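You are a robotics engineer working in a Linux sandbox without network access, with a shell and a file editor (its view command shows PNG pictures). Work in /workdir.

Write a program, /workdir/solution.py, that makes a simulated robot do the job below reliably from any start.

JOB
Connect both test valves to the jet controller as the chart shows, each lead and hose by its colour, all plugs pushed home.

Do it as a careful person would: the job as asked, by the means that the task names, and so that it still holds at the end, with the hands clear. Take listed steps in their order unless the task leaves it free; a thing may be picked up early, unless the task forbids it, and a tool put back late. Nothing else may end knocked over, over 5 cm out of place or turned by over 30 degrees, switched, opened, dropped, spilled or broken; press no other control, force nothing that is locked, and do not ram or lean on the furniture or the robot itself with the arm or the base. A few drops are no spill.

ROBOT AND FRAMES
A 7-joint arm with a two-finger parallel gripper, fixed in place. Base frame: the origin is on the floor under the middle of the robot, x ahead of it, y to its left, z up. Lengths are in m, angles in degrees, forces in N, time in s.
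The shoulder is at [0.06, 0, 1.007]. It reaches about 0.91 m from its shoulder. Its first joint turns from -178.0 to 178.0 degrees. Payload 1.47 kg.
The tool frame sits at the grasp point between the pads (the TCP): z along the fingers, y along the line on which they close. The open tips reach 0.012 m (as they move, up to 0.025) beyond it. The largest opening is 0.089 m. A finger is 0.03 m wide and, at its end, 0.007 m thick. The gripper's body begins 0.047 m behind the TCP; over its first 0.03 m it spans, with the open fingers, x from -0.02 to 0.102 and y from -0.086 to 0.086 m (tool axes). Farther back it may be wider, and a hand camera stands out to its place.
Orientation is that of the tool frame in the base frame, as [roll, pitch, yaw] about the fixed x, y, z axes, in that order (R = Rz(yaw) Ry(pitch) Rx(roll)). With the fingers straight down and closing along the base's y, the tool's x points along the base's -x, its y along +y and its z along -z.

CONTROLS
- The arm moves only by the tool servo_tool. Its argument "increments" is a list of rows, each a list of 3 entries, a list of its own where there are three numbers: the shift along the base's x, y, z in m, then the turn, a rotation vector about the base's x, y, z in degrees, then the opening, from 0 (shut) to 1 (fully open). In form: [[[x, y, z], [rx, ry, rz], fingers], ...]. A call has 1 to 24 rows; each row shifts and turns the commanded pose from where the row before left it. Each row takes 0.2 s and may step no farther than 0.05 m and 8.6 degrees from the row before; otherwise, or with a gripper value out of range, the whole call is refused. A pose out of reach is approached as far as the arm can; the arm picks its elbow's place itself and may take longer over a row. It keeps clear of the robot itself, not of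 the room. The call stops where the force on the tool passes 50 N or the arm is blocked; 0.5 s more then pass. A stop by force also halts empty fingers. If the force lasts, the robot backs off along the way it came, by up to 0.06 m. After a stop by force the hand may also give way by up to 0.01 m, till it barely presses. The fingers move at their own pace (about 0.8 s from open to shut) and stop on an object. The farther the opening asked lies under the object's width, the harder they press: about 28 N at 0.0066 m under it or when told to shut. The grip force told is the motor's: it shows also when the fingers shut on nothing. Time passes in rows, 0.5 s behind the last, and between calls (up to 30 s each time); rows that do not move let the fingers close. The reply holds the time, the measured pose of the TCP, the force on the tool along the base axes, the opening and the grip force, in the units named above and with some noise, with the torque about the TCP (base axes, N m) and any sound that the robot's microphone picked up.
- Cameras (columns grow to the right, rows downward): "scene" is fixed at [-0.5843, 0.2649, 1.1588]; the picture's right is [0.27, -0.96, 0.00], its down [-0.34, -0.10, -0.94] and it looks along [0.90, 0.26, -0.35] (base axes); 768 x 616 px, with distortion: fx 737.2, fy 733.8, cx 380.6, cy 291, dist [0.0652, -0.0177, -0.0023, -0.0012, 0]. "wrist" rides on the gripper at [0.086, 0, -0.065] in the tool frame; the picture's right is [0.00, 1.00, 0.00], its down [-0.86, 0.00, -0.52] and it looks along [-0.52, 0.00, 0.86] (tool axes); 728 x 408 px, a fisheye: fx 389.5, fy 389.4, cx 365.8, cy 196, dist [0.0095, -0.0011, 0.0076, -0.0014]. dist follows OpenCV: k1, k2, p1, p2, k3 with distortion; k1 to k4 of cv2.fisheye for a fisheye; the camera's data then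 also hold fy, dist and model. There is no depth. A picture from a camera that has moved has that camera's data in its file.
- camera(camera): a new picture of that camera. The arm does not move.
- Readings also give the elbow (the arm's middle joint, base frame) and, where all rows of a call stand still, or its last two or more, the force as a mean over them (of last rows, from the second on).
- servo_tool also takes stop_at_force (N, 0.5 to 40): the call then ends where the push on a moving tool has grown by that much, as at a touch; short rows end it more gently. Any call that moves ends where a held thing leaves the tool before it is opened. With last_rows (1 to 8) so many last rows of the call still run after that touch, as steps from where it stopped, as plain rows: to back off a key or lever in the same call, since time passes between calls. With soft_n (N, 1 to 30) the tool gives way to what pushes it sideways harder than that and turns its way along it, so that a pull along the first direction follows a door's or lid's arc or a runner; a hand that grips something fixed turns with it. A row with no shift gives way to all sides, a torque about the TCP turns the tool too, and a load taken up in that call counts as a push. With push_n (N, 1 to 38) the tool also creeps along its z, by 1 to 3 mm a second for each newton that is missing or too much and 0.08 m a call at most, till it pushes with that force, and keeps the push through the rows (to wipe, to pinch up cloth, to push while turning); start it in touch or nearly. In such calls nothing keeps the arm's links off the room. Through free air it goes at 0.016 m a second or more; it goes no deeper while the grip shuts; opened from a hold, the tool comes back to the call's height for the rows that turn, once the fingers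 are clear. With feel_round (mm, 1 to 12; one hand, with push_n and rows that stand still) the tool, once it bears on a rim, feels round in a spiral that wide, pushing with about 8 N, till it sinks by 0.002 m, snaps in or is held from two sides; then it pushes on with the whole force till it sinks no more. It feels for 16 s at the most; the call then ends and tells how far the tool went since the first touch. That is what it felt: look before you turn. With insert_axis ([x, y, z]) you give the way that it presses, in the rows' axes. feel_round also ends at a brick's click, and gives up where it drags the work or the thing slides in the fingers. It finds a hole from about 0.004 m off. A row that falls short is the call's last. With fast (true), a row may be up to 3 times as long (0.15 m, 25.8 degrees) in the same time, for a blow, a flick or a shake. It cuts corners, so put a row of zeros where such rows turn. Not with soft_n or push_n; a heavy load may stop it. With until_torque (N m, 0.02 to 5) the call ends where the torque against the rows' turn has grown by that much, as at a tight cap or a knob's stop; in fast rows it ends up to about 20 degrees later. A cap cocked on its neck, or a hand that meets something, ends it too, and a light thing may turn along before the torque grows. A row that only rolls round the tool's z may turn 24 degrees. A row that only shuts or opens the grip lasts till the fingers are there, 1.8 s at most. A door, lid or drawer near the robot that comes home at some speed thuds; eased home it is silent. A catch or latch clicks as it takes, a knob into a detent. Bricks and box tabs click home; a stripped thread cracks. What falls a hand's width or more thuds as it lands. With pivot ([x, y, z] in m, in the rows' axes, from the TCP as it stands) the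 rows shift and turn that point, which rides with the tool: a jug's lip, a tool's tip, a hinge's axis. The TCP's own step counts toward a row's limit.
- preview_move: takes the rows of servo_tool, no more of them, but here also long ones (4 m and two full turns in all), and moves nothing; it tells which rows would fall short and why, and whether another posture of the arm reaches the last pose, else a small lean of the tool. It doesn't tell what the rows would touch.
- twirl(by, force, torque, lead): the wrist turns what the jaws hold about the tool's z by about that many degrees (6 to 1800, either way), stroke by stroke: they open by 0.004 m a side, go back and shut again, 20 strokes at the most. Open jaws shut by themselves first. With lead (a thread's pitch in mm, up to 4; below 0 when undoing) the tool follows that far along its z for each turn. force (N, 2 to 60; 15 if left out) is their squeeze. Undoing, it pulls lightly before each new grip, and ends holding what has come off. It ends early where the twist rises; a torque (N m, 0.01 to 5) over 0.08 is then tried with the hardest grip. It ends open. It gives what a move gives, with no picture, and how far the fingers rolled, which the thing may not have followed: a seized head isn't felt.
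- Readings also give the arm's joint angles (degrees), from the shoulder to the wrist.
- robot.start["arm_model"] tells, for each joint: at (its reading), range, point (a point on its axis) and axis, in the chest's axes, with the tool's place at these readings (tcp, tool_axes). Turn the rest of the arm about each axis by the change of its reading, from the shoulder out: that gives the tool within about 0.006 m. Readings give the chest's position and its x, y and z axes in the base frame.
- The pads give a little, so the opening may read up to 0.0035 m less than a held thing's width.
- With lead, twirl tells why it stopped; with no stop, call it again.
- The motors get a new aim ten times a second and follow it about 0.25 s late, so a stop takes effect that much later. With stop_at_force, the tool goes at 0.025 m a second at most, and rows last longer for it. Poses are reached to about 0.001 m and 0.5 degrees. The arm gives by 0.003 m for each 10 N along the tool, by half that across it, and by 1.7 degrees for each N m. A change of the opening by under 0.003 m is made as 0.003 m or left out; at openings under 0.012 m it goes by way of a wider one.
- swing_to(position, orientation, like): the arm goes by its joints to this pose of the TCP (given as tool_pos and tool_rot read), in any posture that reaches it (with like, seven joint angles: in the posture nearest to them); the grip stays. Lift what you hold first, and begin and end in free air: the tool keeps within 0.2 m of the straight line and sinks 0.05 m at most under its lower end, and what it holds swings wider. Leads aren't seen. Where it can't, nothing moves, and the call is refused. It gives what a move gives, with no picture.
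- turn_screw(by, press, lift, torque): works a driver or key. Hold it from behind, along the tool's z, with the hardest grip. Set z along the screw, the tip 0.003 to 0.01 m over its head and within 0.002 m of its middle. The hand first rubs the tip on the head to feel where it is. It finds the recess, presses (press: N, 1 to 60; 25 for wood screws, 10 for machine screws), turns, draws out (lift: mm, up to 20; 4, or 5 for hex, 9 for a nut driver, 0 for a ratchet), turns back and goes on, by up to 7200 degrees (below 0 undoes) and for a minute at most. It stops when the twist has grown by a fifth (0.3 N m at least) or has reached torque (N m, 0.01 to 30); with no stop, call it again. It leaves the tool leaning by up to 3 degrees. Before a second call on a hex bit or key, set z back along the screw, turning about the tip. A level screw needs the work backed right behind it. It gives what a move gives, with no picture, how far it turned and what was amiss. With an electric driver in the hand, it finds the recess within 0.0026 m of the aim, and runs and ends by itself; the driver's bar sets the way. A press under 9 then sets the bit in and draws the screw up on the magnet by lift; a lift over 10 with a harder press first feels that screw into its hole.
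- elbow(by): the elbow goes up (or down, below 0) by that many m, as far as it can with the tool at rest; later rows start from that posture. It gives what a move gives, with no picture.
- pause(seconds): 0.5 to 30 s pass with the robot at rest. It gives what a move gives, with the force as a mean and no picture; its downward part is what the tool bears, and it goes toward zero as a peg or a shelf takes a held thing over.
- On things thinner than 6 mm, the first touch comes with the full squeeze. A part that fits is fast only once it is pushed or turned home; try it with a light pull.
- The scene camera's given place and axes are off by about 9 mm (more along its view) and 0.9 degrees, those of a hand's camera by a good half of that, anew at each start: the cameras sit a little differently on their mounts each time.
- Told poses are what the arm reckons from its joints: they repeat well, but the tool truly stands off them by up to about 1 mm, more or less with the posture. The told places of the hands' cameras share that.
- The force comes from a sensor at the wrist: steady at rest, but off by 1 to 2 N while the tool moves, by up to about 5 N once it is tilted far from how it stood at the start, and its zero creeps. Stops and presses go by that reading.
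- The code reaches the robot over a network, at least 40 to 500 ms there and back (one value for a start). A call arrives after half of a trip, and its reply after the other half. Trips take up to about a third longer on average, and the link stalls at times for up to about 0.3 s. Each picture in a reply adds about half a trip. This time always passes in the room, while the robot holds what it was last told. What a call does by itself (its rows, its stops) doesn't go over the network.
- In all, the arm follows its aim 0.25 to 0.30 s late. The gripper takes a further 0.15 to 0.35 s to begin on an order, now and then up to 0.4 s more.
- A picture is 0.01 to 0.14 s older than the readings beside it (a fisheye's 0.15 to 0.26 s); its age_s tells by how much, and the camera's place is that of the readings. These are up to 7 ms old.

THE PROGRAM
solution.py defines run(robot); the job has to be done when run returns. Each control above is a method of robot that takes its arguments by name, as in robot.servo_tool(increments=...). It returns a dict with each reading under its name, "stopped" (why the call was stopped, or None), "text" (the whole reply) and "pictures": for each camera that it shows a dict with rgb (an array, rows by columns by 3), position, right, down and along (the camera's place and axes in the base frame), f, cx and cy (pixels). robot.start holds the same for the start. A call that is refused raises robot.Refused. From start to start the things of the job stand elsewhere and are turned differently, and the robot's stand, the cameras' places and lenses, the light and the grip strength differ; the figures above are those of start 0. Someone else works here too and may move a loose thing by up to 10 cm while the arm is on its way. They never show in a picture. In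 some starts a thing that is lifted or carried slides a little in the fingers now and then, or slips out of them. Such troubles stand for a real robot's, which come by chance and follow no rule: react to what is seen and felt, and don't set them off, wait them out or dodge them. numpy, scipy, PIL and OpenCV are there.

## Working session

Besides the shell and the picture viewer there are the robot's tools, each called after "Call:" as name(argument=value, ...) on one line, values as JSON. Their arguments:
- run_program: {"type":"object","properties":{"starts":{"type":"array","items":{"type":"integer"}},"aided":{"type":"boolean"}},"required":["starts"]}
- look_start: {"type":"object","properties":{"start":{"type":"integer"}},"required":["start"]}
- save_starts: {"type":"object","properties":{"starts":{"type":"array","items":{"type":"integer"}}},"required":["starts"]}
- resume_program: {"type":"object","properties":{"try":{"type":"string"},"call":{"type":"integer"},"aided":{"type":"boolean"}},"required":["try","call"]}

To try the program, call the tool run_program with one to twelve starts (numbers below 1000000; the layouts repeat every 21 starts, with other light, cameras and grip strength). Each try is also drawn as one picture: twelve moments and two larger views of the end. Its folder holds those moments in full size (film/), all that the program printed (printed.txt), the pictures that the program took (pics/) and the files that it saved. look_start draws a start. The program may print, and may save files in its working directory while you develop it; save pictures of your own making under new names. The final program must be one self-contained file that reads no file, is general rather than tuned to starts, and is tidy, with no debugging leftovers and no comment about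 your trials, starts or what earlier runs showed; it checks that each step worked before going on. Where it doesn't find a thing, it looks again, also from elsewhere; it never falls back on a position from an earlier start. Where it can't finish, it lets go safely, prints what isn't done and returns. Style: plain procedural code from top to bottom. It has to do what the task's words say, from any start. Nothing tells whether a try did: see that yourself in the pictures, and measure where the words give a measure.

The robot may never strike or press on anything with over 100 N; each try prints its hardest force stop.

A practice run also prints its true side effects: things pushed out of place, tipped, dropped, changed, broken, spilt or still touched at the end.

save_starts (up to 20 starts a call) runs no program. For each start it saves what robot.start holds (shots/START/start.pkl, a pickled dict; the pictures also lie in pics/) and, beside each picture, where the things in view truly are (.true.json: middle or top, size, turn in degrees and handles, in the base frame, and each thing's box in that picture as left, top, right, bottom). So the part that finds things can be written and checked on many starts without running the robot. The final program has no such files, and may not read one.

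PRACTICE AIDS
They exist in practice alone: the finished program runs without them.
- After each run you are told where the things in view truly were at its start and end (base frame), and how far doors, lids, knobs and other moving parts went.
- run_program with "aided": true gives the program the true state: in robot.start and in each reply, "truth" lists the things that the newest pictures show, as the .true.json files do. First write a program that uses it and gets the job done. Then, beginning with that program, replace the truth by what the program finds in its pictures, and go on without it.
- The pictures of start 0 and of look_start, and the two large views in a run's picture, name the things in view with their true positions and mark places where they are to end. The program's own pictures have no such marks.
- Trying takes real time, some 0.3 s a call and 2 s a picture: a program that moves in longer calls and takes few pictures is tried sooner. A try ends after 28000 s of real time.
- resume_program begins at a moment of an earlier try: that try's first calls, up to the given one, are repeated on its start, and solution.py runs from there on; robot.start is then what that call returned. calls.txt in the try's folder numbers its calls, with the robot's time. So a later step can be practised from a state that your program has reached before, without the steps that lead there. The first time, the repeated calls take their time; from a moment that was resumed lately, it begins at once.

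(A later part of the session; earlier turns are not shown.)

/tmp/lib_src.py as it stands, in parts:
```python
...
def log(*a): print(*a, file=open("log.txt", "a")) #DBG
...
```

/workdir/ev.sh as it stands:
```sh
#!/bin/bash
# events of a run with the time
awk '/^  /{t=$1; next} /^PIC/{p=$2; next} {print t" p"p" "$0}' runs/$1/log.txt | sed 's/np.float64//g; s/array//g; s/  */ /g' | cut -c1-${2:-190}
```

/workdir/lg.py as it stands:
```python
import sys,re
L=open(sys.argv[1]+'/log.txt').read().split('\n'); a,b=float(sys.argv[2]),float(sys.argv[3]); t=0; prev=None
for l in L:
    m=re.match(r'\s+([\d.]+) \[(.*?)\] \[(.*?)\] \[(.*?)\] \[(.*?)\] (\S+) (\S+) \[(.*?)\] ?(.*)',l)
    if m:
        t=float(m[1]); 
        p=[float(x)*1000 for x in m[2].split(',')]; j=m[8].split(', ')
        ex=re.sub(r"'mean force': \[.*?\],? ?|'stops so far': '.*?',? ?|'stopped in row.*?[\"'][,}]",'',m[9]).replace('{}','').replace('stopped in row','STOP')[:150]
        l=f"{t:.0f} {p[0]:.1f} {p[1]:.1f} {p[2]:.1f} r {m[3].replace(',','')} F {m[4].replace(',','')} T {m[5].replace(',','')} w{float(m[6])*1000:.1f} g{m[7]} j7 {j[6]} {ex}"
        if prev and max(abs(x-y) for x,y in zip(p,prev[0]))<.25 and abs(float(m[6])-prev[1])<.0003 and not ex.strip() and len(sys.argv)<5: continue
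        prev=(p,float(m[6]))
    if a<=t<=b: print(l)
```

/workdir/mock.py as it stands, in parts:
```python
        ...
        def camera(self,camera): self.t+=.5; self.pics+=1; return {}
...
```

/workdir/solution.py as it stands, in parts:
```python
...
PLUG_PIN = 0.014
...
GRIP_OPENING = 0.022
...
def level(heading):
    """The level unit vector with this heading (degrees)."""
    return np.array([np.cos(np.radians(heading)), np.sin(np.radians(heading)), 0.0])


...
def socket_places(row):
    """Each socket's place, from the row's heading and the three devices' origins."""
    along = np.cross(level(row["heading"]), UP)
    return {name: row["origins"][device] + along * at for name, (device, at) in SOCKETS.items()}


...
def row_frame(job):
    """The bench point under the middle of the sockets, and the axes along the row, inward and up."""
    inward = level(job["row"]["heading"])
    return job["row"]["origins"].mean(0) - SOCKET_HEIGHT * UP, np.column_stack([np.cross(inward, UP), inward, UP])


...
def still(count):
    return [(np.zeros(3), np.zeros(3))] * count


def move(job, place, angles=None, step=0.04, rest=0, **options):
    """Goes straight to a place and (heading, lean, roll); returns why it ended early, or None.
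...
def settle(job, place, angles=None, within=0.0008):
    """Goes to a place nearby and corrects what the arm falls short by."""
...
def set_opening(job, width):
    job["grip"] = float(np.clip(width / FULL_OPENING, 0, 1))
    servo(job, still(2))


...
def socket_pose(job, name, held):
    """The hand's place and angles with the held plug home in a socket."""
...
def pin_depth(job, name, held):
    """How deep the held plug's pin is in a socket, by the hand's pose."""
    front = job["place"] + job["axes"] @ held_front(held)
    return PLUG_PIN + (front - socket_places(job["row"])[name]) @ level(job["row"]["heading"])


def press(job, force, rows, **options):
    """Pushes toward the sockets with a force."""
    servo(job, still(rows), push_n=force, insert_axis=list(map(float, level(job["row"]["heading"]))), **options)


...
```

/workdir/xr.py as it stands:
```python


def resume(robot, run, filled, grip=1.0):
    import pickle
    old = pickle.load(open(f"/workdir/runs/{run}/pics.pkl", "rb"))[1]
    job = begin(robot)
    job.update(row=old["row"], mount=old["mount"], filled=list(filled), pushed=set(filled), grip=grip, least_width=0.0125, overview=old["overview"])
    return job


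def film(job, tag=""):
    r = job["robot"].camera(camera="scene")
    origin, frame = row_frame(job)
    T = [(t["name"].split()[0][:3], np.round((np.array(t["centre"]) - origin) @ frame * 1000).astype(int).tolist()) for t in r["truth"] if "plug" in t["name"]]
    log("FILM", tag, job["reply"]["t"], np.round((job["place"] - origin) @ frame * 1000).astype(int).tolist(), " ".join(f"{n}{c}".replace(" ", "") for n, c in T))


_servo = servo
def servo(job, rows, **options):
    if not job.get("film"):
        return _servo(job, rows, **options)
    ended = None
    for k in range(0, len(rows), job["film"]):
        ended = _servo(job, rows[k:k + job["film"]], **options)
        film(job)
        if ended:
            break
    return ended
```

```bash
cd /workdir; sed -i "s/re.sub(r'HOME (VALVE . \\\\w+|\\\\w+ \\\\d)','',l)/l[4:]/" sm.py; grep -n "HOME" sm.py; python3 sm.py runs/020_start30 runs/020_start23 runs/020_start25 runs/020_start26
```

```text
21:        elif l.startswith('HOME'): out.append('H '+re.sub(r'\s+',' ',l[4:].strip()))
runs/020_start30 
 30 gre>VALVEBAIR F(0.86,211,-110,-2)(0.82,-236,-87,170) g[170 0 0 ]d2.6 lay[-123, -90] top[-125,-101,35] ih-0.5 t3.4 p6.9 p7.9 H snap 4.3 [ -4. -41. 5.] 
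 96 gre>AIR2 F(0.89,-89,-174,169) g[170 2 0 ]d5.1 ih0.5 t-1.1 f4.2 p5.3 p5.3 t-5.3 f-0.9 TROUBLE it slipped out of the fingers GAP:AIR2:F-0.1 GAP:AIR2:FNone GAP:AIR2:F1.5 
 159 gre>AIR2 F(0.81,52,-12,92) g[92 0 0 ]d4.9 ih0.3 t-0.1 f4.3 p5.0 p5.0 t0.2 f3.5 p3.6 p3.8 t-0.1 f0.2 TROUBLE the plug did not go into AIR 2 GAP:AIR2:F-0.1 GAP:AIR2:FNone GAP:AIR2:F1.6 
 248 gre>AIR2 F(0.87,77,-78,88) g[88 -1 0 ]d7.4 ih-0.5 t0.3 f4.8 p5.2 p5.5 t4.1 p5.2 p5.2 t0.3 f0.3 TROUBLE the plug did not go into AIR 2 GAP:AIR2:F-0.3 GAP:AIR2:FNone GAP:AIR2:F1.3 
 327 gre>AIR2 F(0.88,79,-79,88) g[88 -0 0 ]d7.5 ih0.3 t0.3 f4.9 p5.8 p5.8 t0.3 f3.9 p4.1 p4.2 t-0.0 f0.2 TROUBLE the plug did not go into AIR 2 GAP:AIR2:F0.3 GAP:AIR2:FNone GAP:AIR2:F1.9 
 427 gre>AIR2 F(0.87,78,-80,88) g[88 -1 0 ]d7.9 ih-0.5 t-0.3 f5.0 p5.1 p5.1 t0.2 f3.6 p3.5 p3.9 t0.2 f0.4 TROUBLE the plug did not go into AIR 2 GAP:AIR2:F0.6 GAP:AIR2:FNone GAP:AIR2:F1.9 
 533 bla>VALVEBTRIG F(0.89,-243,-172,164)(0.71,229,-170,348) g[164 0 0 ]d6.2 lay[-202, -130] top[-187,-148,41] ih-0.9 t6.5 p9.5 H snap 4.1 [ -5. -37. 6.] 
 592 bla>TRIG2 F(0.87,-141,-83,154)(0.52,61,-185,205) g[155 0 0 ]d4.8 ih0.9 t6.4 p9.6 H snap 3.8 [ -1. -39. 7.] 
 632 yel>TRIG1 F(0.8,-179,-43,172)(0.74,234,-56,-1) g[174 18 0 ]d1.6 lay[-387, -60] top[-369,-51,43] ih-1.1 t5.0 p7.7 H snap 3.4 [ -0. -23. 0.] 
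 703 yel>VALVEATRIG F(0.75,-363,-58,152) g[154 0 0 ]d-7.4 PINCH yellow (([-0.278, -0.098, 0.004]), ([156., 0., 0.])) 
 743 yel>VALVEATRIG F(0.77,-353,-109,147) g[148 0 0 ]d6.3 ih-1.1 t8.1 H snap 4.0 [ 3. -38. 7.] 
 782 blu>AIR1 F(0.87,119,-186,330)(0.79,-361,-95,198) g[198 0 0 ]d6.2 lay[-364, -130] top[-379,-131,34] ih-2.6 t4.7 p6.3 p6.5 H -5.5 [ 0. -46. 12.] H -5.1 [ 0. -45. 10.] H -4.6 [ 0. -46. 12.] 
 873 blu>VALVEAAIR F(0.83,-329,-137,164) g[166 0 0 ]d6.4 ih-1.4 t2.7 p7.9 H snap 4.4 [ 1. -38. 3.] GAP:VALVEBTRIG:T2.1 
 end 926
runs/020_start23 
 36 gre>VALVEBAIR F(0.83,127,-115,1)(0.82,-321,-117,178) g[179 0 0 ]d6.3 lay[-123, -120] top[-122,-119,42] ih-0.8 t6.1 p9.8 H snap 4.2 [-3. -5. 1.] 
 109 gre>AIR2 F(0.84,-92,-110,169) g[169 0 0 ]d6.4 ih0.4 t6.9 p9.5 H snap 4.3 [ -4. -34. 4.] 
 157 bla>VALVEBTRIG F(0.84,279,-154,1)(0.8,-201,-142,176) g[178 0 0 ]d6.3 lay[-202, -130] top ih-0.4 t6.5 p10.2 H snap 4.3 [ -5. -35. 4.] 
 234 bla>TRIG2 F(0.77,-192,-185,178) g[196 0 0 ]d-7.5 PINCH black (([-0.122, -0.184, 0.004]), ([186., 0., 0.])) 
 283 bla>TRIG2 F(0.67,-175,-117,164) g[164 0 0 ]d-7.2 PINCH black (([ 0.016, -0.158, 0.004]), ([162., 0., 0.])) 
 336 bla>TRIG2 F(0.86,-15,-137,49) g[405 5 0 ]d4.8 ih-0.8 t4.4 p7.0 p7.9 H snap 4.3 [ -1. -24. 0.] 
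 407 yel>TRIG1 F(0.76,-133,-60,176)(0.56,280,-74,-4) g[177 -6 0 ]d5.0 lay[-387, -130] top[-409,-148,35] ih-1.7 t0.5 f8.2 H snap 3.4 [ -2. -34. 5.] 
 483 yel>VALVEATRIG F(0.75,-343,-113,156) g[158 0 0 ]d6.6 ih-0.6 t5.0 p9.3 H snap 4.0 [ 1. -39. 7.] 
 529 blu>AIR1 F(0.87,-174,-138,178)(0.83,336,-138,347) g[178 0 0 ]d2.7 lay[-394, -130] top[-381,-127,35] ih-2.6 t2.9 p5.6 p6.9 H -3.7 [ -2. -44. 6.] H snap 4.2 [ 2. -21. -2.] 
 618 blu>VALVEAAIR F(0.83,-365,-159,176) g[176 0 0 ]d6.2 ih-1.1 t4.6 p8.3 H snap 4.4 [ -1. -35. 2.] 
 end 686
runs/020_start25 
 33 gre>VALVEBAIR F(0.85,208,-90,-1)(0.82,-241,-86,177) g[178 0 0 ]d6.8 lay[-123, -140] top[-140,-145,43] ih-2.1 t1.0 f10.1 H snap 3.5 [ -1. -28. 1.] 
 116 gre>AIR2 F(0.86,-80,-124,168) g[169 0 0 ]d3.5 ih0.4 t3.5 p7.7 H snap 4.0 [ -1. -37. 1.] 
 162 bla>VALVEBTRIG F(0.86,-55,-94,154) g[154 0 0 ]d6.7 lay[-202, -130] top[-200,-133,52] ih-0.1 t7.7 H snap 4.3 [ -1. -36. 1.] 
 234 bla>TRIG2 F(0.8,18,-82,60) g[ 60 0 -12 ]d3.8 ih0.6 t6.4 p9.7 H snap 3.7 [ -3. -38. 7.] 
 275 yel>TRIG1 F(0.75,-122,-62,173)(0.73,290,-42,13) g[174 0 3 ]d6.0 lay[-387, -130] top[-370,-148,41] ih0.4 t7.4 p9.8 H snap 3.9 [ -1. -36. 4.] 
 344 yel>VALVEATRIG F(0.76,-358,-205,190) g[193 0 -3 ]d6.0 ih0.0 t6.3 p6.5 p7.5 H -6.2 [-0. -1. -1.] GAP:VALVEATRIG:FNone GAP:VALVEATRIG:FNone GAP:VALVEATRIG:FNone 
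 405 yel>VALVEATRIG SWING [-66.6, 16.5, 137.5, 106.1, -12.9, 91.9, 163.1] [50.8, -11.7, 10 F(0.72,-300,-42,124) g[123 0 0 ]d6.7 ih0.0 t7.1 p9.9 H snap 3.8 [ 1. -40. 8.] 
 450 blu>AIR1 F(0.86,-206,-198,184)(0.83,312,-146,6) g[186 0 -9 ]d4.3 lay[-394, -120] top ih-0.8 t4.3 p8.7 H snap 3.2 [ -2. -32. 4.] 
 521 blu>VALVEAAIR F(0.55,-339,0,160) g[156 -9 0 ]d8.7 ih0.2 t0.0 f5.1 p5.1 p5.1 t1.3 f4.0 p4.2 p4.3 t0.1 f0.2 TROUBLE the plug did not go into VALVE A AIR GAP:VALVEAAIR:F9.1 GAP:VALVEAAIR:F4.8 GAP:VALVEAAIR:F1.3 
 627 blu>VALVEAAIR F(0.84,-176,-79,92) g[91 0 -6 ]d5.1 ih-0.2 t6.6 p8.9 H snap 3.6 [ 0. -25. 0.] 
 end 680
runs/020_start26 
 31 gre>VALVEBAIR F(0.81,298,-85,0)(0.8,-151,-88,178) g[180 0 0 ]d6.5 lay[-123, -130] top[-125,-129,41] ih-1.1 t2.2 f7.8 H snap 4.1 [ -2. -36. 2.] 
 113 gre>AIR2 F(0.84,-97,-162,173) g[174 0 0 ]d-0.5 PINCH green (([-0.038, -0.17 , 0.004]), ([177., 0., 0.])) 
 155 gre>AIR2 F(0.83,-93,-126,179) g[180 0 0 ]d6.7 ih-0.3 t2.1 f9.2 H snap 3.5 [ -4. -32. 4.] 
 201 bla>VALVEBTRIG F(0.85,-251,-155,166)(0.85,229,-210,-7) g[166 0 -3 ]d5.8 lay[-202, -130] top[-185,-148,40] ih2.5 t-1.4 f9.2 H snap 1.7 [ -5. -34. 3.] 
 286 bla>TRIG2 F(0.77,-156,-170,178) F F g[175 0 0 ]d-7.4 SWING [-10.2, -14.7, 58.5, 101.7, 8.2, 90.5, 136.9] [49.5, -6.8, 7.1,  PINCH black (([ 0.032, -0.192, 0.004]), ([168., 0., 0.])) 
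 354 bla>TRIG2 F(0.81,-94,-41,95) g[94 0 0 ]d6.6 ih2.5 t7.3 p12.5 
 381 yel>TRIG1 F(0.75,-170,-40,179)(0.74,244,-47,-1) g[182 12 -3 ]d3.4 lay[-387, -130] top ih-2.0 t-0.1 f6.7 p6.8 p7.9 H snap 1.7 [ -3. -35. 6.] 
 463 yel>VALVEATRIG F(0.7,-348,-30,147) g[146 0 0 ]d6.5 ih-0.3 t6.2 p8.6 H snap 2.7 [ -1. -34. 5.] 
 501 blu>AIR1 F(0.83,-138,-188,181)(0.82,376,-122,6) g[183 0 -3 ]d5.7 lay[-394, -130] top[-408,-165,33] ih0.5 t3.3 p7.1 p8.4 H snap 2.1 [ -3. -30. 2.] 
 570 blu>VALVEAAIR F(0.79,-353,-143,176) g[176 0 0 ]d6.5 ih-0.3 t5.9 p8.6 H snap 3.9 [ -2. -26. 0.] GAP:VALVEBTRIG:T1.8 
 end 624
```

```bash
cd /workdir; python3 sm.py runs/020_start21 runs/020_start27 runs/020_start31 runs/020_start32
```

```text
runs/020_start21 
 37 gre>VALVEBAIR F(0.82,-151,-90,174)(0.77,298,-89,0) g[176 0 0 ]d3.5 lay[-123, -130] top[-93,-93,40] ih0.3 t6.3 p9.6 H snap 4.4 [ -7. -39. 5.] 
 112 gre>AIR2 F(0.84,-66,-122,159) g[160 0 0 ]d7.4 ih1.3 t3.6 p8.4 H snap 3.7 [ -0. -23. 0.] 
 160 bla>VALVEBTRIG F(0.88,-250,-209,185)(0.86,231,-163,3) g[184 0 0 ]d7.0 lay[-202, -130] top[-204,-127,38] ih1.2 t8.0 H snap 4.4 [ -3. -30. 3.] 
 235 bla>TRIG2 F(0.82,-166,-122,169) g[169 0 0 ]d7.0 ih1.0 t7.7 H snap 4.5 [ -0. -38. 2.] 
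 286 yel>TRIG1 F(0.76,-194,-40,177)(0.66,218,-39,-1) g[179 0 18 ]d3.2 lay[-387, -130] top[-425,-114,39] ih-0.1 t7.6 H snap 4.3 [ -0. -36. 2.] 
 366 yel>VALVEATRIG F(0.75,-364,-214,189) g[191 0 0 ]d7.1 ih-1.2 t6.0 p9.6 H snap 4.2 [ 1. -37. 7.] 
 418 blu>AIR1 F(0.84,130,-51,10)(0.8,-388,-71,177) g[177 0 0 ]d7.1 lay[-394, -130] top[-405,-153,38] ih-1.2 t3.7 p7.9 H snap 4.4 [ -1. -36. 1.] 
 496 blu>VALVEAAIR F(0.53,-304,31,122) g[127 -15 9 ]d8.8 ih-1.1 t1.8 f6.3 p6.5 p6.5 H -4.0 [ 2. -44. 12.] H snap 4.5 [ 0. -31. 4.] 
 end 579
runs/020_start27 
 35 gre>VALVEBAIR F(0.83,219,-112,-4)(0.83,-229,-92,175) g[176 0 0 ]d3.2 lay[-123, -150] top[-115,-119,39] ih0.0 t4.2 p8.8 H snap 4.4 [ -2. -40. 0.] 
 112 gre>AIR2 F(0.88,-44,-191,187) g[188 0 0 ]d3.4 ih-3.0 t4.9 p6.6 p8.0 H snap 2.4 [ -3. -31. 3.] 
 161 bla>VALVEBTRIG F(0.85,-357,-107,180)(0.58,86,-134,169) g[177 0 0 ]d7.0 lay[-202, -130] top[-211,-123,37] ih1.4 t7.5 p11.0 H snap 4.2 [-2. -4. 0.] 
 238 bla>TRIG2 F(0.83,-167,-125,174) g[174 0 0 ]d6.9 ih1.4 t8.0 H snap 3.9 [ -5. -36. 7.] 
 283 yel>TRIG1 F(0.79,169,-44,2)(0.74,-243,-49,177) g[180 0 12 ]d3.9 lay[-387, -130] top[-358,-125,41] ih-0.5 t7.8 H snap 4.1 [ -0. -23. -1.] 
 353 yel>VALVEATRIG F(0.74,-354,-93,157) g[158 0 0 ]d7.0 ih-0.6 t8.1 H snap 4.2 [ -1. -37. 2.] 
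 399 blu>AIR1 F(0.88,186,-208,-1)(0.83,-334,-192,176) g[178 0 0 ]d6.9 lay[-394, -130] top[-435,-113,37] ih1.6 t4.8 p9.1 H snap 4.1 [ -1. -37. -0.] 
 477 blu>VALVEAAIR SWING [96.7, 10.3, -46.6, 85.1, 3.4, 92.3, 140.2] [60.0, 7.6, -4.9, 84 F(0.79,-336,-53,145) g[148 0 0 ]d7.0 ih-1.1 t3.8 p8.4 H snap 3.8 [ 0. -22. -2.] GAP:VALVEBTRIG:TNone 
 end 538
runs/020_start31 
 34 gre>VALVEBAIR F(0.84,166,-75,4)(0.82,-281,-74,173) g[174 0 0 ]d7.0 lay[-123, -120] top[-98,-111,41] ih-0.5 t4.4 p8.4 H snap 3.4 [ -6. -34. 1.] 
 105 gre>AIR2 F(0.85,-99,-117,162) g[164 0 0 ]d6.9 ih0.2 t1.3 f8.6 H snap 3.3 [ -3. -32. 2.] 
 155 bla>VALVEBTRIG F(0.85,-122,-159,188)(0.85,357,-82,8) g[188 0 0 ]d6.7 lay[-202, -130] top[-196,-131,37] ih0.5 t8.1 H snap 4.2 [ -4. -32. 3.] 
 230 bla>TRIG2 F(0.84,-172,-117,166) g[166 0 0 ]d6.8 ih0.8 t7.3 p10.1 H snap 4.7 [ -6. -39. 7.] 
 274 yel>TRIG1 F(0.76,-139,-35,172)(0.65,273,-59,-4) g[176 -6 0 ]d-7.2 g[356 0 -18 ]d2.1 lay[-387, -130] top[-443,-111,34] ih0.0 t7.3 p10.1 H snap 4.5 [ -4. -40. 7.] 
 380 yel>VALVEATRIG F(0.74,-363,-98,157) g[158 0 0 ]d7.0 ih0.2 t7.5 p10.9 H snap 4.0 [ -0. -37. 6.] 
 424 blu>AIR1 F(0.83,-346,-201,181)(0.64,172,-174,5) g[182 0 -9 ]d4.4 lay[-394, -130] top[-381,-132,30] ih-1.4 t0.8 f8.1 H snap 4.7 [ -2. -38. 1.] 
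 506 blu>VALVEAAIR F(0.8,-362,-103,165) g[167 0 0 ]d6.9 ih0.0 t0.0 f8.6 H snap 4.2 [ -2. -35. 6.] GAP:VALVEBTRIG:T2.2 
 end 574
runs/020_start32 
 32 gre>VALVEBAIR F(0.84,244,-97,-1)(0.82,-204,-92,176) g[177 0 0 ]d2.7 lay[-123, -90] top[-106,-83,38] ih-1.6 t2.8 p4.6 p8.4 H 0.2 [ -6. -45. 5.] H snap 4.5 [ -1. -31. 1.] 
 109 gre>AIR2 F(0.88,-114,-112,172) g[171 0 0 ]d2.6 ih-1.3 t4.4 p8.1 H snap 3.9 [ -1. -24. -0.] 
 152 bla>VALVEBTRIG F(0.84,-211,-124,178)(0.83,273,-132,-2) g[389 0 0 ]d-4.2 g[362 0 0 ]d6.5 lay[-202, -130] top[-196,-137,36] ih-0.5 t8.5 H snap 4.2 [ -3. -30. 3.] 
 251 bla>TRIG2 F(0.83,-168,-128,160) g[161 0 0 ]d6.4 ih0.0 t6.3 p11.1 H snap 4.1 [ -3. -38. 8.] 
 293 yel>TRIG1 F(0.8,155,-48,0)(0.77,-258,-47,181) g[184 0 18 ]d2.4 lay[-387, -130] top[-417,-118,35] ih-0.9 t7.4 p11.8 H snap 3.6 [ -1. -35. 5.] 
 361 yel>VALVEATRIG F(0.78,-341,-95,152) g[151 0 0 ]d6.2 ih-1.6 t6.2 p9.1 H snap 4.0 [ 1. -38. 7.] 
 404 blu>AIR1 F(0.89,141,-190,26)(0.78,-206,-75,213) g[213 0 9 ]d4.0 lay[-394, -120] top[-359,-130,39] ih0.1 t1.3 f9.2 H snap 4.1 [ -1. -37. 6.] 
 491 blu>VALVEAAIR F(0.81,-320,-187,188) g[188 0 0 ]d6.2 ih-0.3 t3.9 p8.0 H snap 4.4 [ 1. -35. 1.] GAP:VALVEBTRIG:T1.9 
 end 552
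```

```bash
cd /workdir; grep adjust runs/020_start30/log.txt | cut -c1-400; python3 lg.py runs/020_start30 108 150 | cut -c1-125;  python3 lg.py runs/020_start30 268 315 | cut -c1-125
```

```text
adjust [-1.8 -7.2  1.2] [-0.24 -0.1  -0.25] 89.94 [0.1516 0.6344 0.7848 0.1515 0.6345 0.7846 0.1512 0.6343 0.7847] rms 0.33 [4, 3, 7, 3, 7, 4, 3]
110 83.9 456.8 767.9 r -180.0 1.8 -9.6 F 0.0 -0.4 0.8 T 0.0 0.02 0.0 w22.5 g0.1 j7 102.6 STOP 6: the force on the tool change
grasp [170.   2.   0.] depth 5.1
111 83.8 456.7 768.2 r 179.9 1.8 -9.6 F -0.4 -0.8 1.0 T 0.01 0.0 -0.01 w14.1 g28.1 j7 102.5  
held [-0.021   0.0197  0.2   ]
112 85.4 455.9 829.1 r -179.8 2.2 -9.1 F 0.1 0.0 -0.2 T 0.0 0.01 -0.01 w14.1 g27.9 j7 97.4  
113 87.8 456.9 889.5 r 179.9 1.9 -9.5 F -0.1 0.2 0.1 T -0.03 -0.02 0.0 w14.1 g28.1 j7 95.2  
114 133.3 494.6 885.5 r -179.8 1.5 -36.2 F -0.4 -0.1 -0.3 T 0.01 -0.05 -0.01 w14.1 g27.6 j7 120.1  
116 177.4 531.6 882.9 r 179.8 0.5 -63.3 F -0.2 -0.1 -0.1 T 0.02 -0.03 -0.02 w14.1 g28.1 j7 144.9  
117 224.0 569.8 878.8 r -179.7 -0.3 -90.2 F 0.0 -0.1 -0.2 T 0.02 0.0 -0.01 w14.1 g28.2 j7 167.9  
118 223.3 588.1 804.7 r 179.9 -0.5 -90.1 F -0.1 -0.4 -0.3 T 0.05 0.01 0.0 w14.1 g28.0 j7 168.8  
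PIC 15 hand
in hand 0.5 [-21.   19.7   0.2] ([-23.1, 1.3, 21.6], 88)
119 223.6 595.8 804.3 r 179.6 0.0 -90.1 F -0.1 0.2 -0.3 T -0.02 -0.02 -0.01 w14.1 g27.9 j7 168.6  
121 223.4 598.5 803.4 r -179.9 -0.3 -90.3 F -0.1 -0.4 -0.2 T 0.01 0.0 0.0 w14.1 g27.5 j7 169.3 STOP 4: the force on the tool 
touch -1.1
138 222.6 604.8 808.8 r -177.5 -3.3 -89.0 F -3.9 -6.3 -10.9 T -0.43 0.05 0.04 w14.1 g27.7 j7 170.0  {'the tool went since the
felt 4.2
140 222.4 605.7 808.5 r -177.2 -2.7 -89.2 F -2.3 -11.5 -1.8 T -0.28 0.07 0.03 w14.1 g27.7 j7 170.3  
pressed 5.3
pressed 5.3
142 222.3 603.5 808.8 r -179.6 1.2 -90.4 F 4.2 11.7 -12.8 T -0.05 -0.12 -0.16 w14.1 g28.5 j7 169.1  
143 222.6 600.0 813.6 r -179.9 1.0 -89.7 F 2.3 14.4 -7.7 T 0.34 -0.06 -0.13 w13.2 g27.7 j7 168.1  
144 223.7 588.5 807.9 r 179.8 -1.5 -89.8 F -0.2 -0.1 0.0 T 0.01 -0.02 -0.01 w12.8 g27.9 j7 168.0  
145 224.0 594.2 807.3 r 179.8 -0.3 -90.2 F -0.9 -3.6 1.1 T -0.02 -0.03 0.01 w12.8 g27.6 j7 168.3  
146 224.0 594.3 807.6 r 179.9 -0.3 -90.3 F -0.2 -1.5 0.3 T 0.05 0.0 0.0 w12.8 g28.2 j7 168.4 STOP 2: the force on the tool ch
touch -5.3
149 224.8 598.6 808.5 r 180.0 -0.2 -90.4 F 0.0 -0.2 -0.1 T 0.04 -0.01 -0.01 w0.0 g19.6 j7 168.5 STOP 3: the held thing left t
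felt -0.9
TROUBLE it slipped out of the fingers
269 223.9 594.4 801.3 r 179.9 -0.2 -90.1 F 0.0 -0.1 0.0 T 0.02 0.0 -0.01 w14.1 g27.3 j7 167.9  
270 224.4 599.1 801.5 r 179.9 -0.2 -90.1 F -0.2 -0.9 0.4 T 0.0 -0.02 -0.02 w14.1 g28.1 j7 168.0 STOP 4: the force on the tool
touch 0.3
280 224.2 603.9 804.1 r 178.6 -0.9 -88.7 F -0.1 -1.1 0.7 T 0.01 -0.01 -0.02 w14.1 g27.8 j7 165.7 STOP 3: it sank and bears ag
felt 4.8
282 224.5 604.5 804.7 r 178.5 -1.7 -88.8 F -0.8 -11.5 2.0 T -0.12 0.01 0.01 w14.1 g28.3 j7 165.9  
pressed 5.2
283 224.3 604.9 804.8 r 178.5 -2.0 -88.9 F 0.1 -16.0 1.4 T -0.14 -0.01 0.0 w14.1 g28.1 j7 166.1  
pressed 5.5
284 222.5 598.7 809.9 r -179.9 1.1 -89.8 F -0.2 -2.2 1.1 T -0.05 0.0 -0.02 w14.1 g28.2 j7 167.5  
285 223.1 595.6 804.6 r -179.9 -0.2 -90.3 F -0.1 0.0 0.1 T 0.0 -0.02 -0.01 w14.1 g27.8 j7 168.0  
286 223.8 594.4 805.9 r -179.9 -0.2 -89.8 F 0.0 0.1 0.0 T -0.02 0.01 -0.01 w14.1 g28.5 j7 167.5  
287 223.1 603.0 805.8 r -180.0 -0.5 -89.7 F 0.3 1.8 -1.2 T 0.03 -0.01 -0.02 w14.1 g27.9 j7 167.6 STOP 4: the force on the too
touch 4.1
289 223.2 604.3 805.9 r 179.5 -1.2 -90.2 F 1.1 -7.2 -1.5 T -0.08 0.04 0.02 w14.1 g27.6 j7 167.7  
pressed 5.2
291 223.2 604.5 806.2 r 179.4 -1.8 -90.3 F -0.1 -17.0 0.9 T -0.19 0.06 0.0 w14.1 g27.8 j7 167.8  
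pressed 5.2
292 222.2 599.5 809.1 r -179.7 0.8 -89.8 F 0.6 -1.8 -2.2 T -0.1 -0.04 -0.05 w14.1 g28.0 j7 167.6  
293 222.6 596.1 799.8 r -179.9 0.1 -89.8 F -0.2 0.0 -0.3 T 0.0 -0.02 -0.01 w14.1 g27.8 j7 167.5  
293 223.4 594.9 797.3 r -179.9 0.1 -89.9 F -0.1 -0.2 -0.2 T 0.03 0.0 0.0 w14.1 g27.7 j7 167.4  
295 224.2 599.1 797.7 r 179.6 -0.2 -90.3 F -0.6 -1.6 0.4 T 0.02 -0.04 -0.01 w14.1 g27.7 j7 167.5 STOP 4: the force on the too
touch 0.3
312 225.3 599.3 804.3 r 179.3 -0.9 -89.9 F -3.7 -9.6 1.4 T -0.14 0.06 0.1 w13.7 g27.6 j7 166.6  {'the tool went since the fir
felt 0.3
313 227.9 595.5 806.0 r -179.6 0.3 -90.4 F -0.2 -0.2 -0.3 T 0.03 -0.03 -0.02 w13.7 g27.9 j7 167.3  
TROUBLE the plug did not go into AIR 2
```

```bash
cd /workdir; ./ev.sh 020_start30 150 | grep "measured\|in hand\|held\|touch" | head -34; python3 - <<'EOF'
import re,glob,numpy as np
for f in sorted(glob.glob('runs/019*/log.txt')+glob.glob('runs/020*/log.txt')):
    o=[]; L=open(f).read().split('\n')
    for i,l in enumerate(L):
        if l.startswith('CONNECT'): col=l.split()[1]
        if l.startswith('in hand'):
            n=[float(x) for x in re.findall(r'-?\d+\.?\d*',l.replace('None','0'))]
            if len(n)<8: continue
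            t=next(x for x in L[i:] if x.startswith('touch')).split()[1]
            o.append(f"{col[:3]}:{n[0]:+.1f}|{n[4]-n[1]:+.0f},{n[5]:+.0f},{n[6]-n[2]:+.0f},{n[7]-90:+.0f}|t{float(t):.0f}")
    print(f[9:16],' '.join(o))
EOF
```

```text
38.7 p10 measured green 0.98 [-0.0851, 0.5488, 0.7467, 170.0, 0.0] ('err(al,ac,z)', [-0.8, 0.2, -0.3], 'yaw', -1.0, 'tilt', 90, 0.0)
45.2 p10 held [-0.0208 0.022 0.0002]
73.1 p11 in hand -0.5 [-20.8 22. 0. ] ([-21.3, 0.7, 22.6], 93)
78.0 p11 touch 3.4
104.3 p14 measured green 0.97 [0.0624, 0.4597, 0.7492, 170.5, 2.0] ('err(al,ac,z)', [-2.4, 0.9, 1.8], 'yaw', 0.5, 'tilt', 90, 2.0)
110.9 p14 held [-0.021 0.0197 0.2 ]
118.5 p15 in hand 0.5 [-21. 19.7 0.2] ([-23.1, 1.3, 21.6], 88)
120.7 p15 touch -1.1
146.4 p15 touch -5.3
166.4 p21 measured green 0.97 [0.2023, 0.6199, 0.7491, 92.0, 0.0] ('err(al,ac,z)', [-1.2, -1.7, 1.1], 'yaw', 16.0, 'tilt', 84, 0.0)
173.7 p21 held [-0.0212 0.0197 0.0998]
178.1 p22 in hand 0.3 [-21.2 19.7 0.1] ([-21.6, 0.5, 20.8], 84)
180.4 p22 touch -0.1
196.7 p22 touch 0.2
214.2 p22 touch -0.1
255.1 p28 measured green 0.98 [0.2268, 0.5559, 0.7477, 88.5, -0.75] ('err(al,ac,z)', [-0.1, -0.5, -0.2], 'yaw', 6.5, 'tilt', 84, -0.7)
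262.1 p28 held [-0.0216 0.0171 0.15 ]
267.7 p29 in hand -0.5 [-21.6 17.1 0.1] ([-21.6, 1.0, 17.1], 86)
269.9 p29 touch 0.3
287.4 p29 touch 4.1
294.8 p29 touch 0.3
334.3 p35 measured green 0.98 [0.229, 0.5548, 0.7477, 87.75, -0.25] ('err(al,ac,z)', [-0.2, -0.5, -0.2], 'yaw', 5.8, 'tilt', 84, -0.3)
341.4 p35 held [-0.0207 0.017 0.1497]
345.3 p36 in hand 0.3 [-20.7 17. 0.1] ([-20.9, 1.6, 17.1], 85)
349.3 p36 touch 0.3
373.7 p36 touch 0.3
392.1 p36 touch -0.0
434.2 p42 measured green 0.98 [0.2285, 0.5533, 0.7478, 88.5, -1.0] ('err(al,ac,z)', [-0.7, -1.2, 0.0], 'yaw', 6.5, 'tilt', 84, -1.0)
441.2 p42 held [-0.0211 0.0168 -0.2 ]
445.3 p43 in hand -0.5 [-21.1 16.8 -0.2] ([-22.0, 0.5, 17.2], 85)
449.1 p43 touch -0.3
474.5 p43 touch 0.2
499.1 p43 touch 0.2
540.9 p49 measured black 0.86 [-0.0934, 0.4637, 0.7469, 163.75, 4.75] ('err(al,ac,z)', [-1.0, -0.6, -1.1], 'yaw', -2.2, 'tilt', 90, 4.8)
start22 gre:+0.0|+1,-0,+1,+0|t4 gre:-2.8|+1,+0,-2,+6|t3 bla:-0.3|+2,+0,+1,+0|t8 bla:-0.7|+1,+0,+0,+0|t8 yel:-0.9|+0,+1,-0,+0|t7 yel:+1.1|+0,+1,+2,+0|t1 blu:-1.1|+0,+0,+1,+0|t4 blu:+0.0|+1,+1,+0,+0|t5
start24 gre:+2.0|+1,+2,+2,+0|t5 gre:-1.0|-1,-0,-1,-1|t3 bla:+2.3|+1,-0,+1,+0|t-1 bla:+1.7|+1,-0,+0,+0|t6 yel:-0.9|-0,-0,-0,+0|t6 yel:-0.6|-0,-1,-1,+0|t8 blu:-1.0|-0,+0,-0,+0|t4 blu:-0.5|-1,-1,-0,+0|t3
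start28 gre:+0.1|+0,+1,+2,+3|t3 gre:-0.3|+0,+0,+0,+0|t7 bla:-0.1|+0,+0,+1,+0|t8 bla:+1.7|-0,+0,+0,+0|t7 yel:-0.7|-0,+1,+0,+3|t8 yel:-0.8|-0,+0,+1,+0|t6 blu:+0.5|+1,+0,+1,+2|t5 blu:-0.9|-1,+0,+1,+4|t4
start35 gre:-0.4|+1,+1,+1,+0|t5 gre:-1.5|+0,+1,+0,+0|t4 bla:+0.1|+0,+0,+0,+0|t6 bla:+1.6|+1,+1,+2,+0|t7 yel:-1.0|+0,+0,+1,+0|t6 yel:-0.2|+1,+0,+2,+0|t6 blu:-1.0|-0,-0,+1,+0|t3 blu:-0.2|+1,+1,+2,+0|t4
start21 gre:+0.3|+1,-0,+2,+0|t6 gre:+1.3|+2,+0,+2,+0|t4 bla:+1.2|+2,+0,+2,+1|t8 bla:+1.0|+1,+0,+1,+0|t8 yel:-0.1|+0,-0,+2,+0|t8 yel:-1.2|+0,+0,+0,+0|t6 blu:-1.2|-1,-0,+1,+0|t4 blu:-1.1|+1,-0,-1,-7|t2
start23 gre:-0.8|+1,-0,-1,+0|t6 gre:+0.4|+1,-0,-0,+0|t7 bla:-0.4|+1,-0,-1,+1|t6 bla:-0.8|-0,-0,-1,+3|t4 yel:-1.7|+1,-0,-0,+3|t0 yel:-0.6|-0,+0,-0,+0|t5 blu:-2.6|-1,+0,-2,+5|t3 blu:-1.1|+0,-0,-0,+2|t5
start25 gre:-2.1|-1,+0,-0,-3|t1 gre:+0.4|+1,+0,+1,+0|t4 bla:-0.1|+1,+1,+1,+0|t8 bla:+0.6|+1,+0,+0,+0|t6 yel:+0.4|+1,+0,+2,+0|t7 yel:+0.0|+1,+1,+1,+0|t6 yel:+0.0|+1,+0,+1,+0|t7 blu:-0.8|-0,+1,+0,+0|t4 blu:+0.2|+1,+1,+1,-8|t0 blu:-0.2|+1,+0,+1,-1|t7
start26 gre:-1.1|+0,+0,+1,+1|t2 gre:-0.3|+1,-0,+0,+0|t2 bla:+2.5|+1,-0,+0,+2|t-1 bla:+2.5|+1,-0,+1,+2|t7 yel:-2.0|-1,-0,-4,+5|t-0 yel:-0.3|-1,-0,+1,+0|t6 blu:+0.5|+1,+1,+1,+2|t3 blu:-0.3|-0,+0,+0,+0|t6
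start27 gre:+0.0|-0,+0,+1,+0|t4 gre:-3.0|-2,+0,+0,+1|t5 bla:+1.4|+2,+1,+1,+0|t8 bla:+1.4|+1,-0,+0,+0|t8 yel:-0.5|+1,+0,+1,+0|t8 yel:-0.6|+0,+1,+1,+0|t8 blu:+1.6|+2,+2,+3,+0|t5 blu:-1.1|+0,-0,+0,+0|t4
start30 gre:-0.5|-0,+1,+1,+3|t3 gre:+0.5|-2,+1,+2,-2|t-1 gre:+0.3|-0,+0,+1,-6|t-0 gre:-0.5|+0,+1,+0,-4|t0 gre:+0.3|-0,+2,+0,-5|t0 gre:-0.5|-1,+0,+0,-5|t-0 bla:-0.9|-1,+1,+0,+0|t6 bla:+0.9|-0,+1,-0,+0|t6 yel:-1.1|-2,+1,-4,+0|t5 yel:-1.1|+0,+1,-1,-1|t8 blu:-2.6|-0,+0,-2,+8|t5 blu:-1.4|-0,+1,+0,+0|t3
start31 gre:-0.5|-0,+1,+2,+0|t4 gre:+0.2|+0,+1,+3,+0|t1 bla:+0.5|+1,+0,+2,+0|t8 bla:+0.8|+0,+1,+2,+0|t7 yel:+0.0|+1,-0,+2,+0|t7 yel:+0.2|+1,+1,+2,+0|t8 blu:-1.4|+1,+0,+1,+3|t1 blu:+0.0|+1,+1,+3,+0|t0
start32 gre:-1.6|+1,-1,+0,+0|t3 gre:-1.3|+1,-1,+0,-1|t4 bla:-0.5|+2,-1,+0,+0|t8 bla:+0.0|+2,-1,-0,+1|t6 yel:-0.9|+1,-1,+0,+0|t7 yel:-1.6|+0,-2,-0,+0|t6 blu:+0.1|+1,-1,+2,+0|t1 blu:-0.3|+0,-1,+1,+0|t4
```

```bash
cd /workdir; awk '$2>172 && $2<182' runs/020_start30/calls.txt; python3 - <<'EOF'
s=open('/workdir/xr.py').read()
s=s[:s.index('def film(')]
open('/workdir/xr.py','w').write(s)
EOF
cat > m6.py <<'EOF'


def peek(job, name, held, tag):
    r = job["robot"].camera(camera="wrist"); job["truth"] = r["truth"]
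    t = min([t for t in r["truth"] if "plug" in t["name"]], key=lambda t: np.linalg.norm(job["place"] - t["centre"]))
    print(tag, "depth", round(pin_depth(job, name, held) * 1000, 1), "true", t["centre"], t["tilt"], "hand", job["reply"]["tool_pos"], job["reply"]["tool_rot"], job["reply"]["ft_force"], job["reply"]["wrist_torque"], job["width"], job["reply"]["t"], job["sounds"], (job["reply"]["stopped"] or "")[:40])


def rock(job, name, degrees, force=14.0, **options):
    along, inward, _ = row_frame(job)[1].T
    count = int(np.ceil(abs(degrees) / 2))
    servo(job, [(np.zeros(3), along * degrees / count)] * count + still(1), push_n=force, insert_axis=list(map(float, inward)),
          pivot=list(map(float, socket_places(job["row"])[name] - job["place"])), **options)


def run(robot):
    job = resume(robot, "020_start30", ["VALVE B AIR"], 0.0)
    name, held = "AIR 2", np.array([-0.0212, 0.0197, 0.1])
    inward = level(job["row"]["heading"])
    home, angles = socket_pose(job, name, held)
    peek(job, name, held, "start")
    settle(job, home - inward * (PLUG_PIN + 0.004), angles)
    move(job, home - inward * 0.005, step=0.004, stop_at_force=6.0)
    peek(job, name, held, "touch")
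    press(job, 9.0, 3, feel_round=6.0)
    peek(job, name, held, "felt")
    press(job, 13.0, 5, soft_n=2.0)
    peek(job, name, held, "p13")
    for d in (4, 4, 3):
        rock(job, name, d)
        peek(job, name, held, f"rock{d}")
    press(job, 19.0, 5, soft_n=2.0)
    peek(job, name, held, "p19")
    set_opening(job, GRIP_OPENING)
    peek(job, name, held, "open")
EOF
cat src/[a-y]_*.py xr.py m6.py > solution.py; python3 -m py_compile solution.py
```

```text
104 172.1 s servo_tool
105 173.7 s servo_tool
106 174.8 s servo_tool
107 176.0 s servo_tool
108 176.9 s servo_tool
109 178.1 s servo_tool
110 178.2 s camera
111 179.1 s servo_tool
112 180.4 s servo_tool
```

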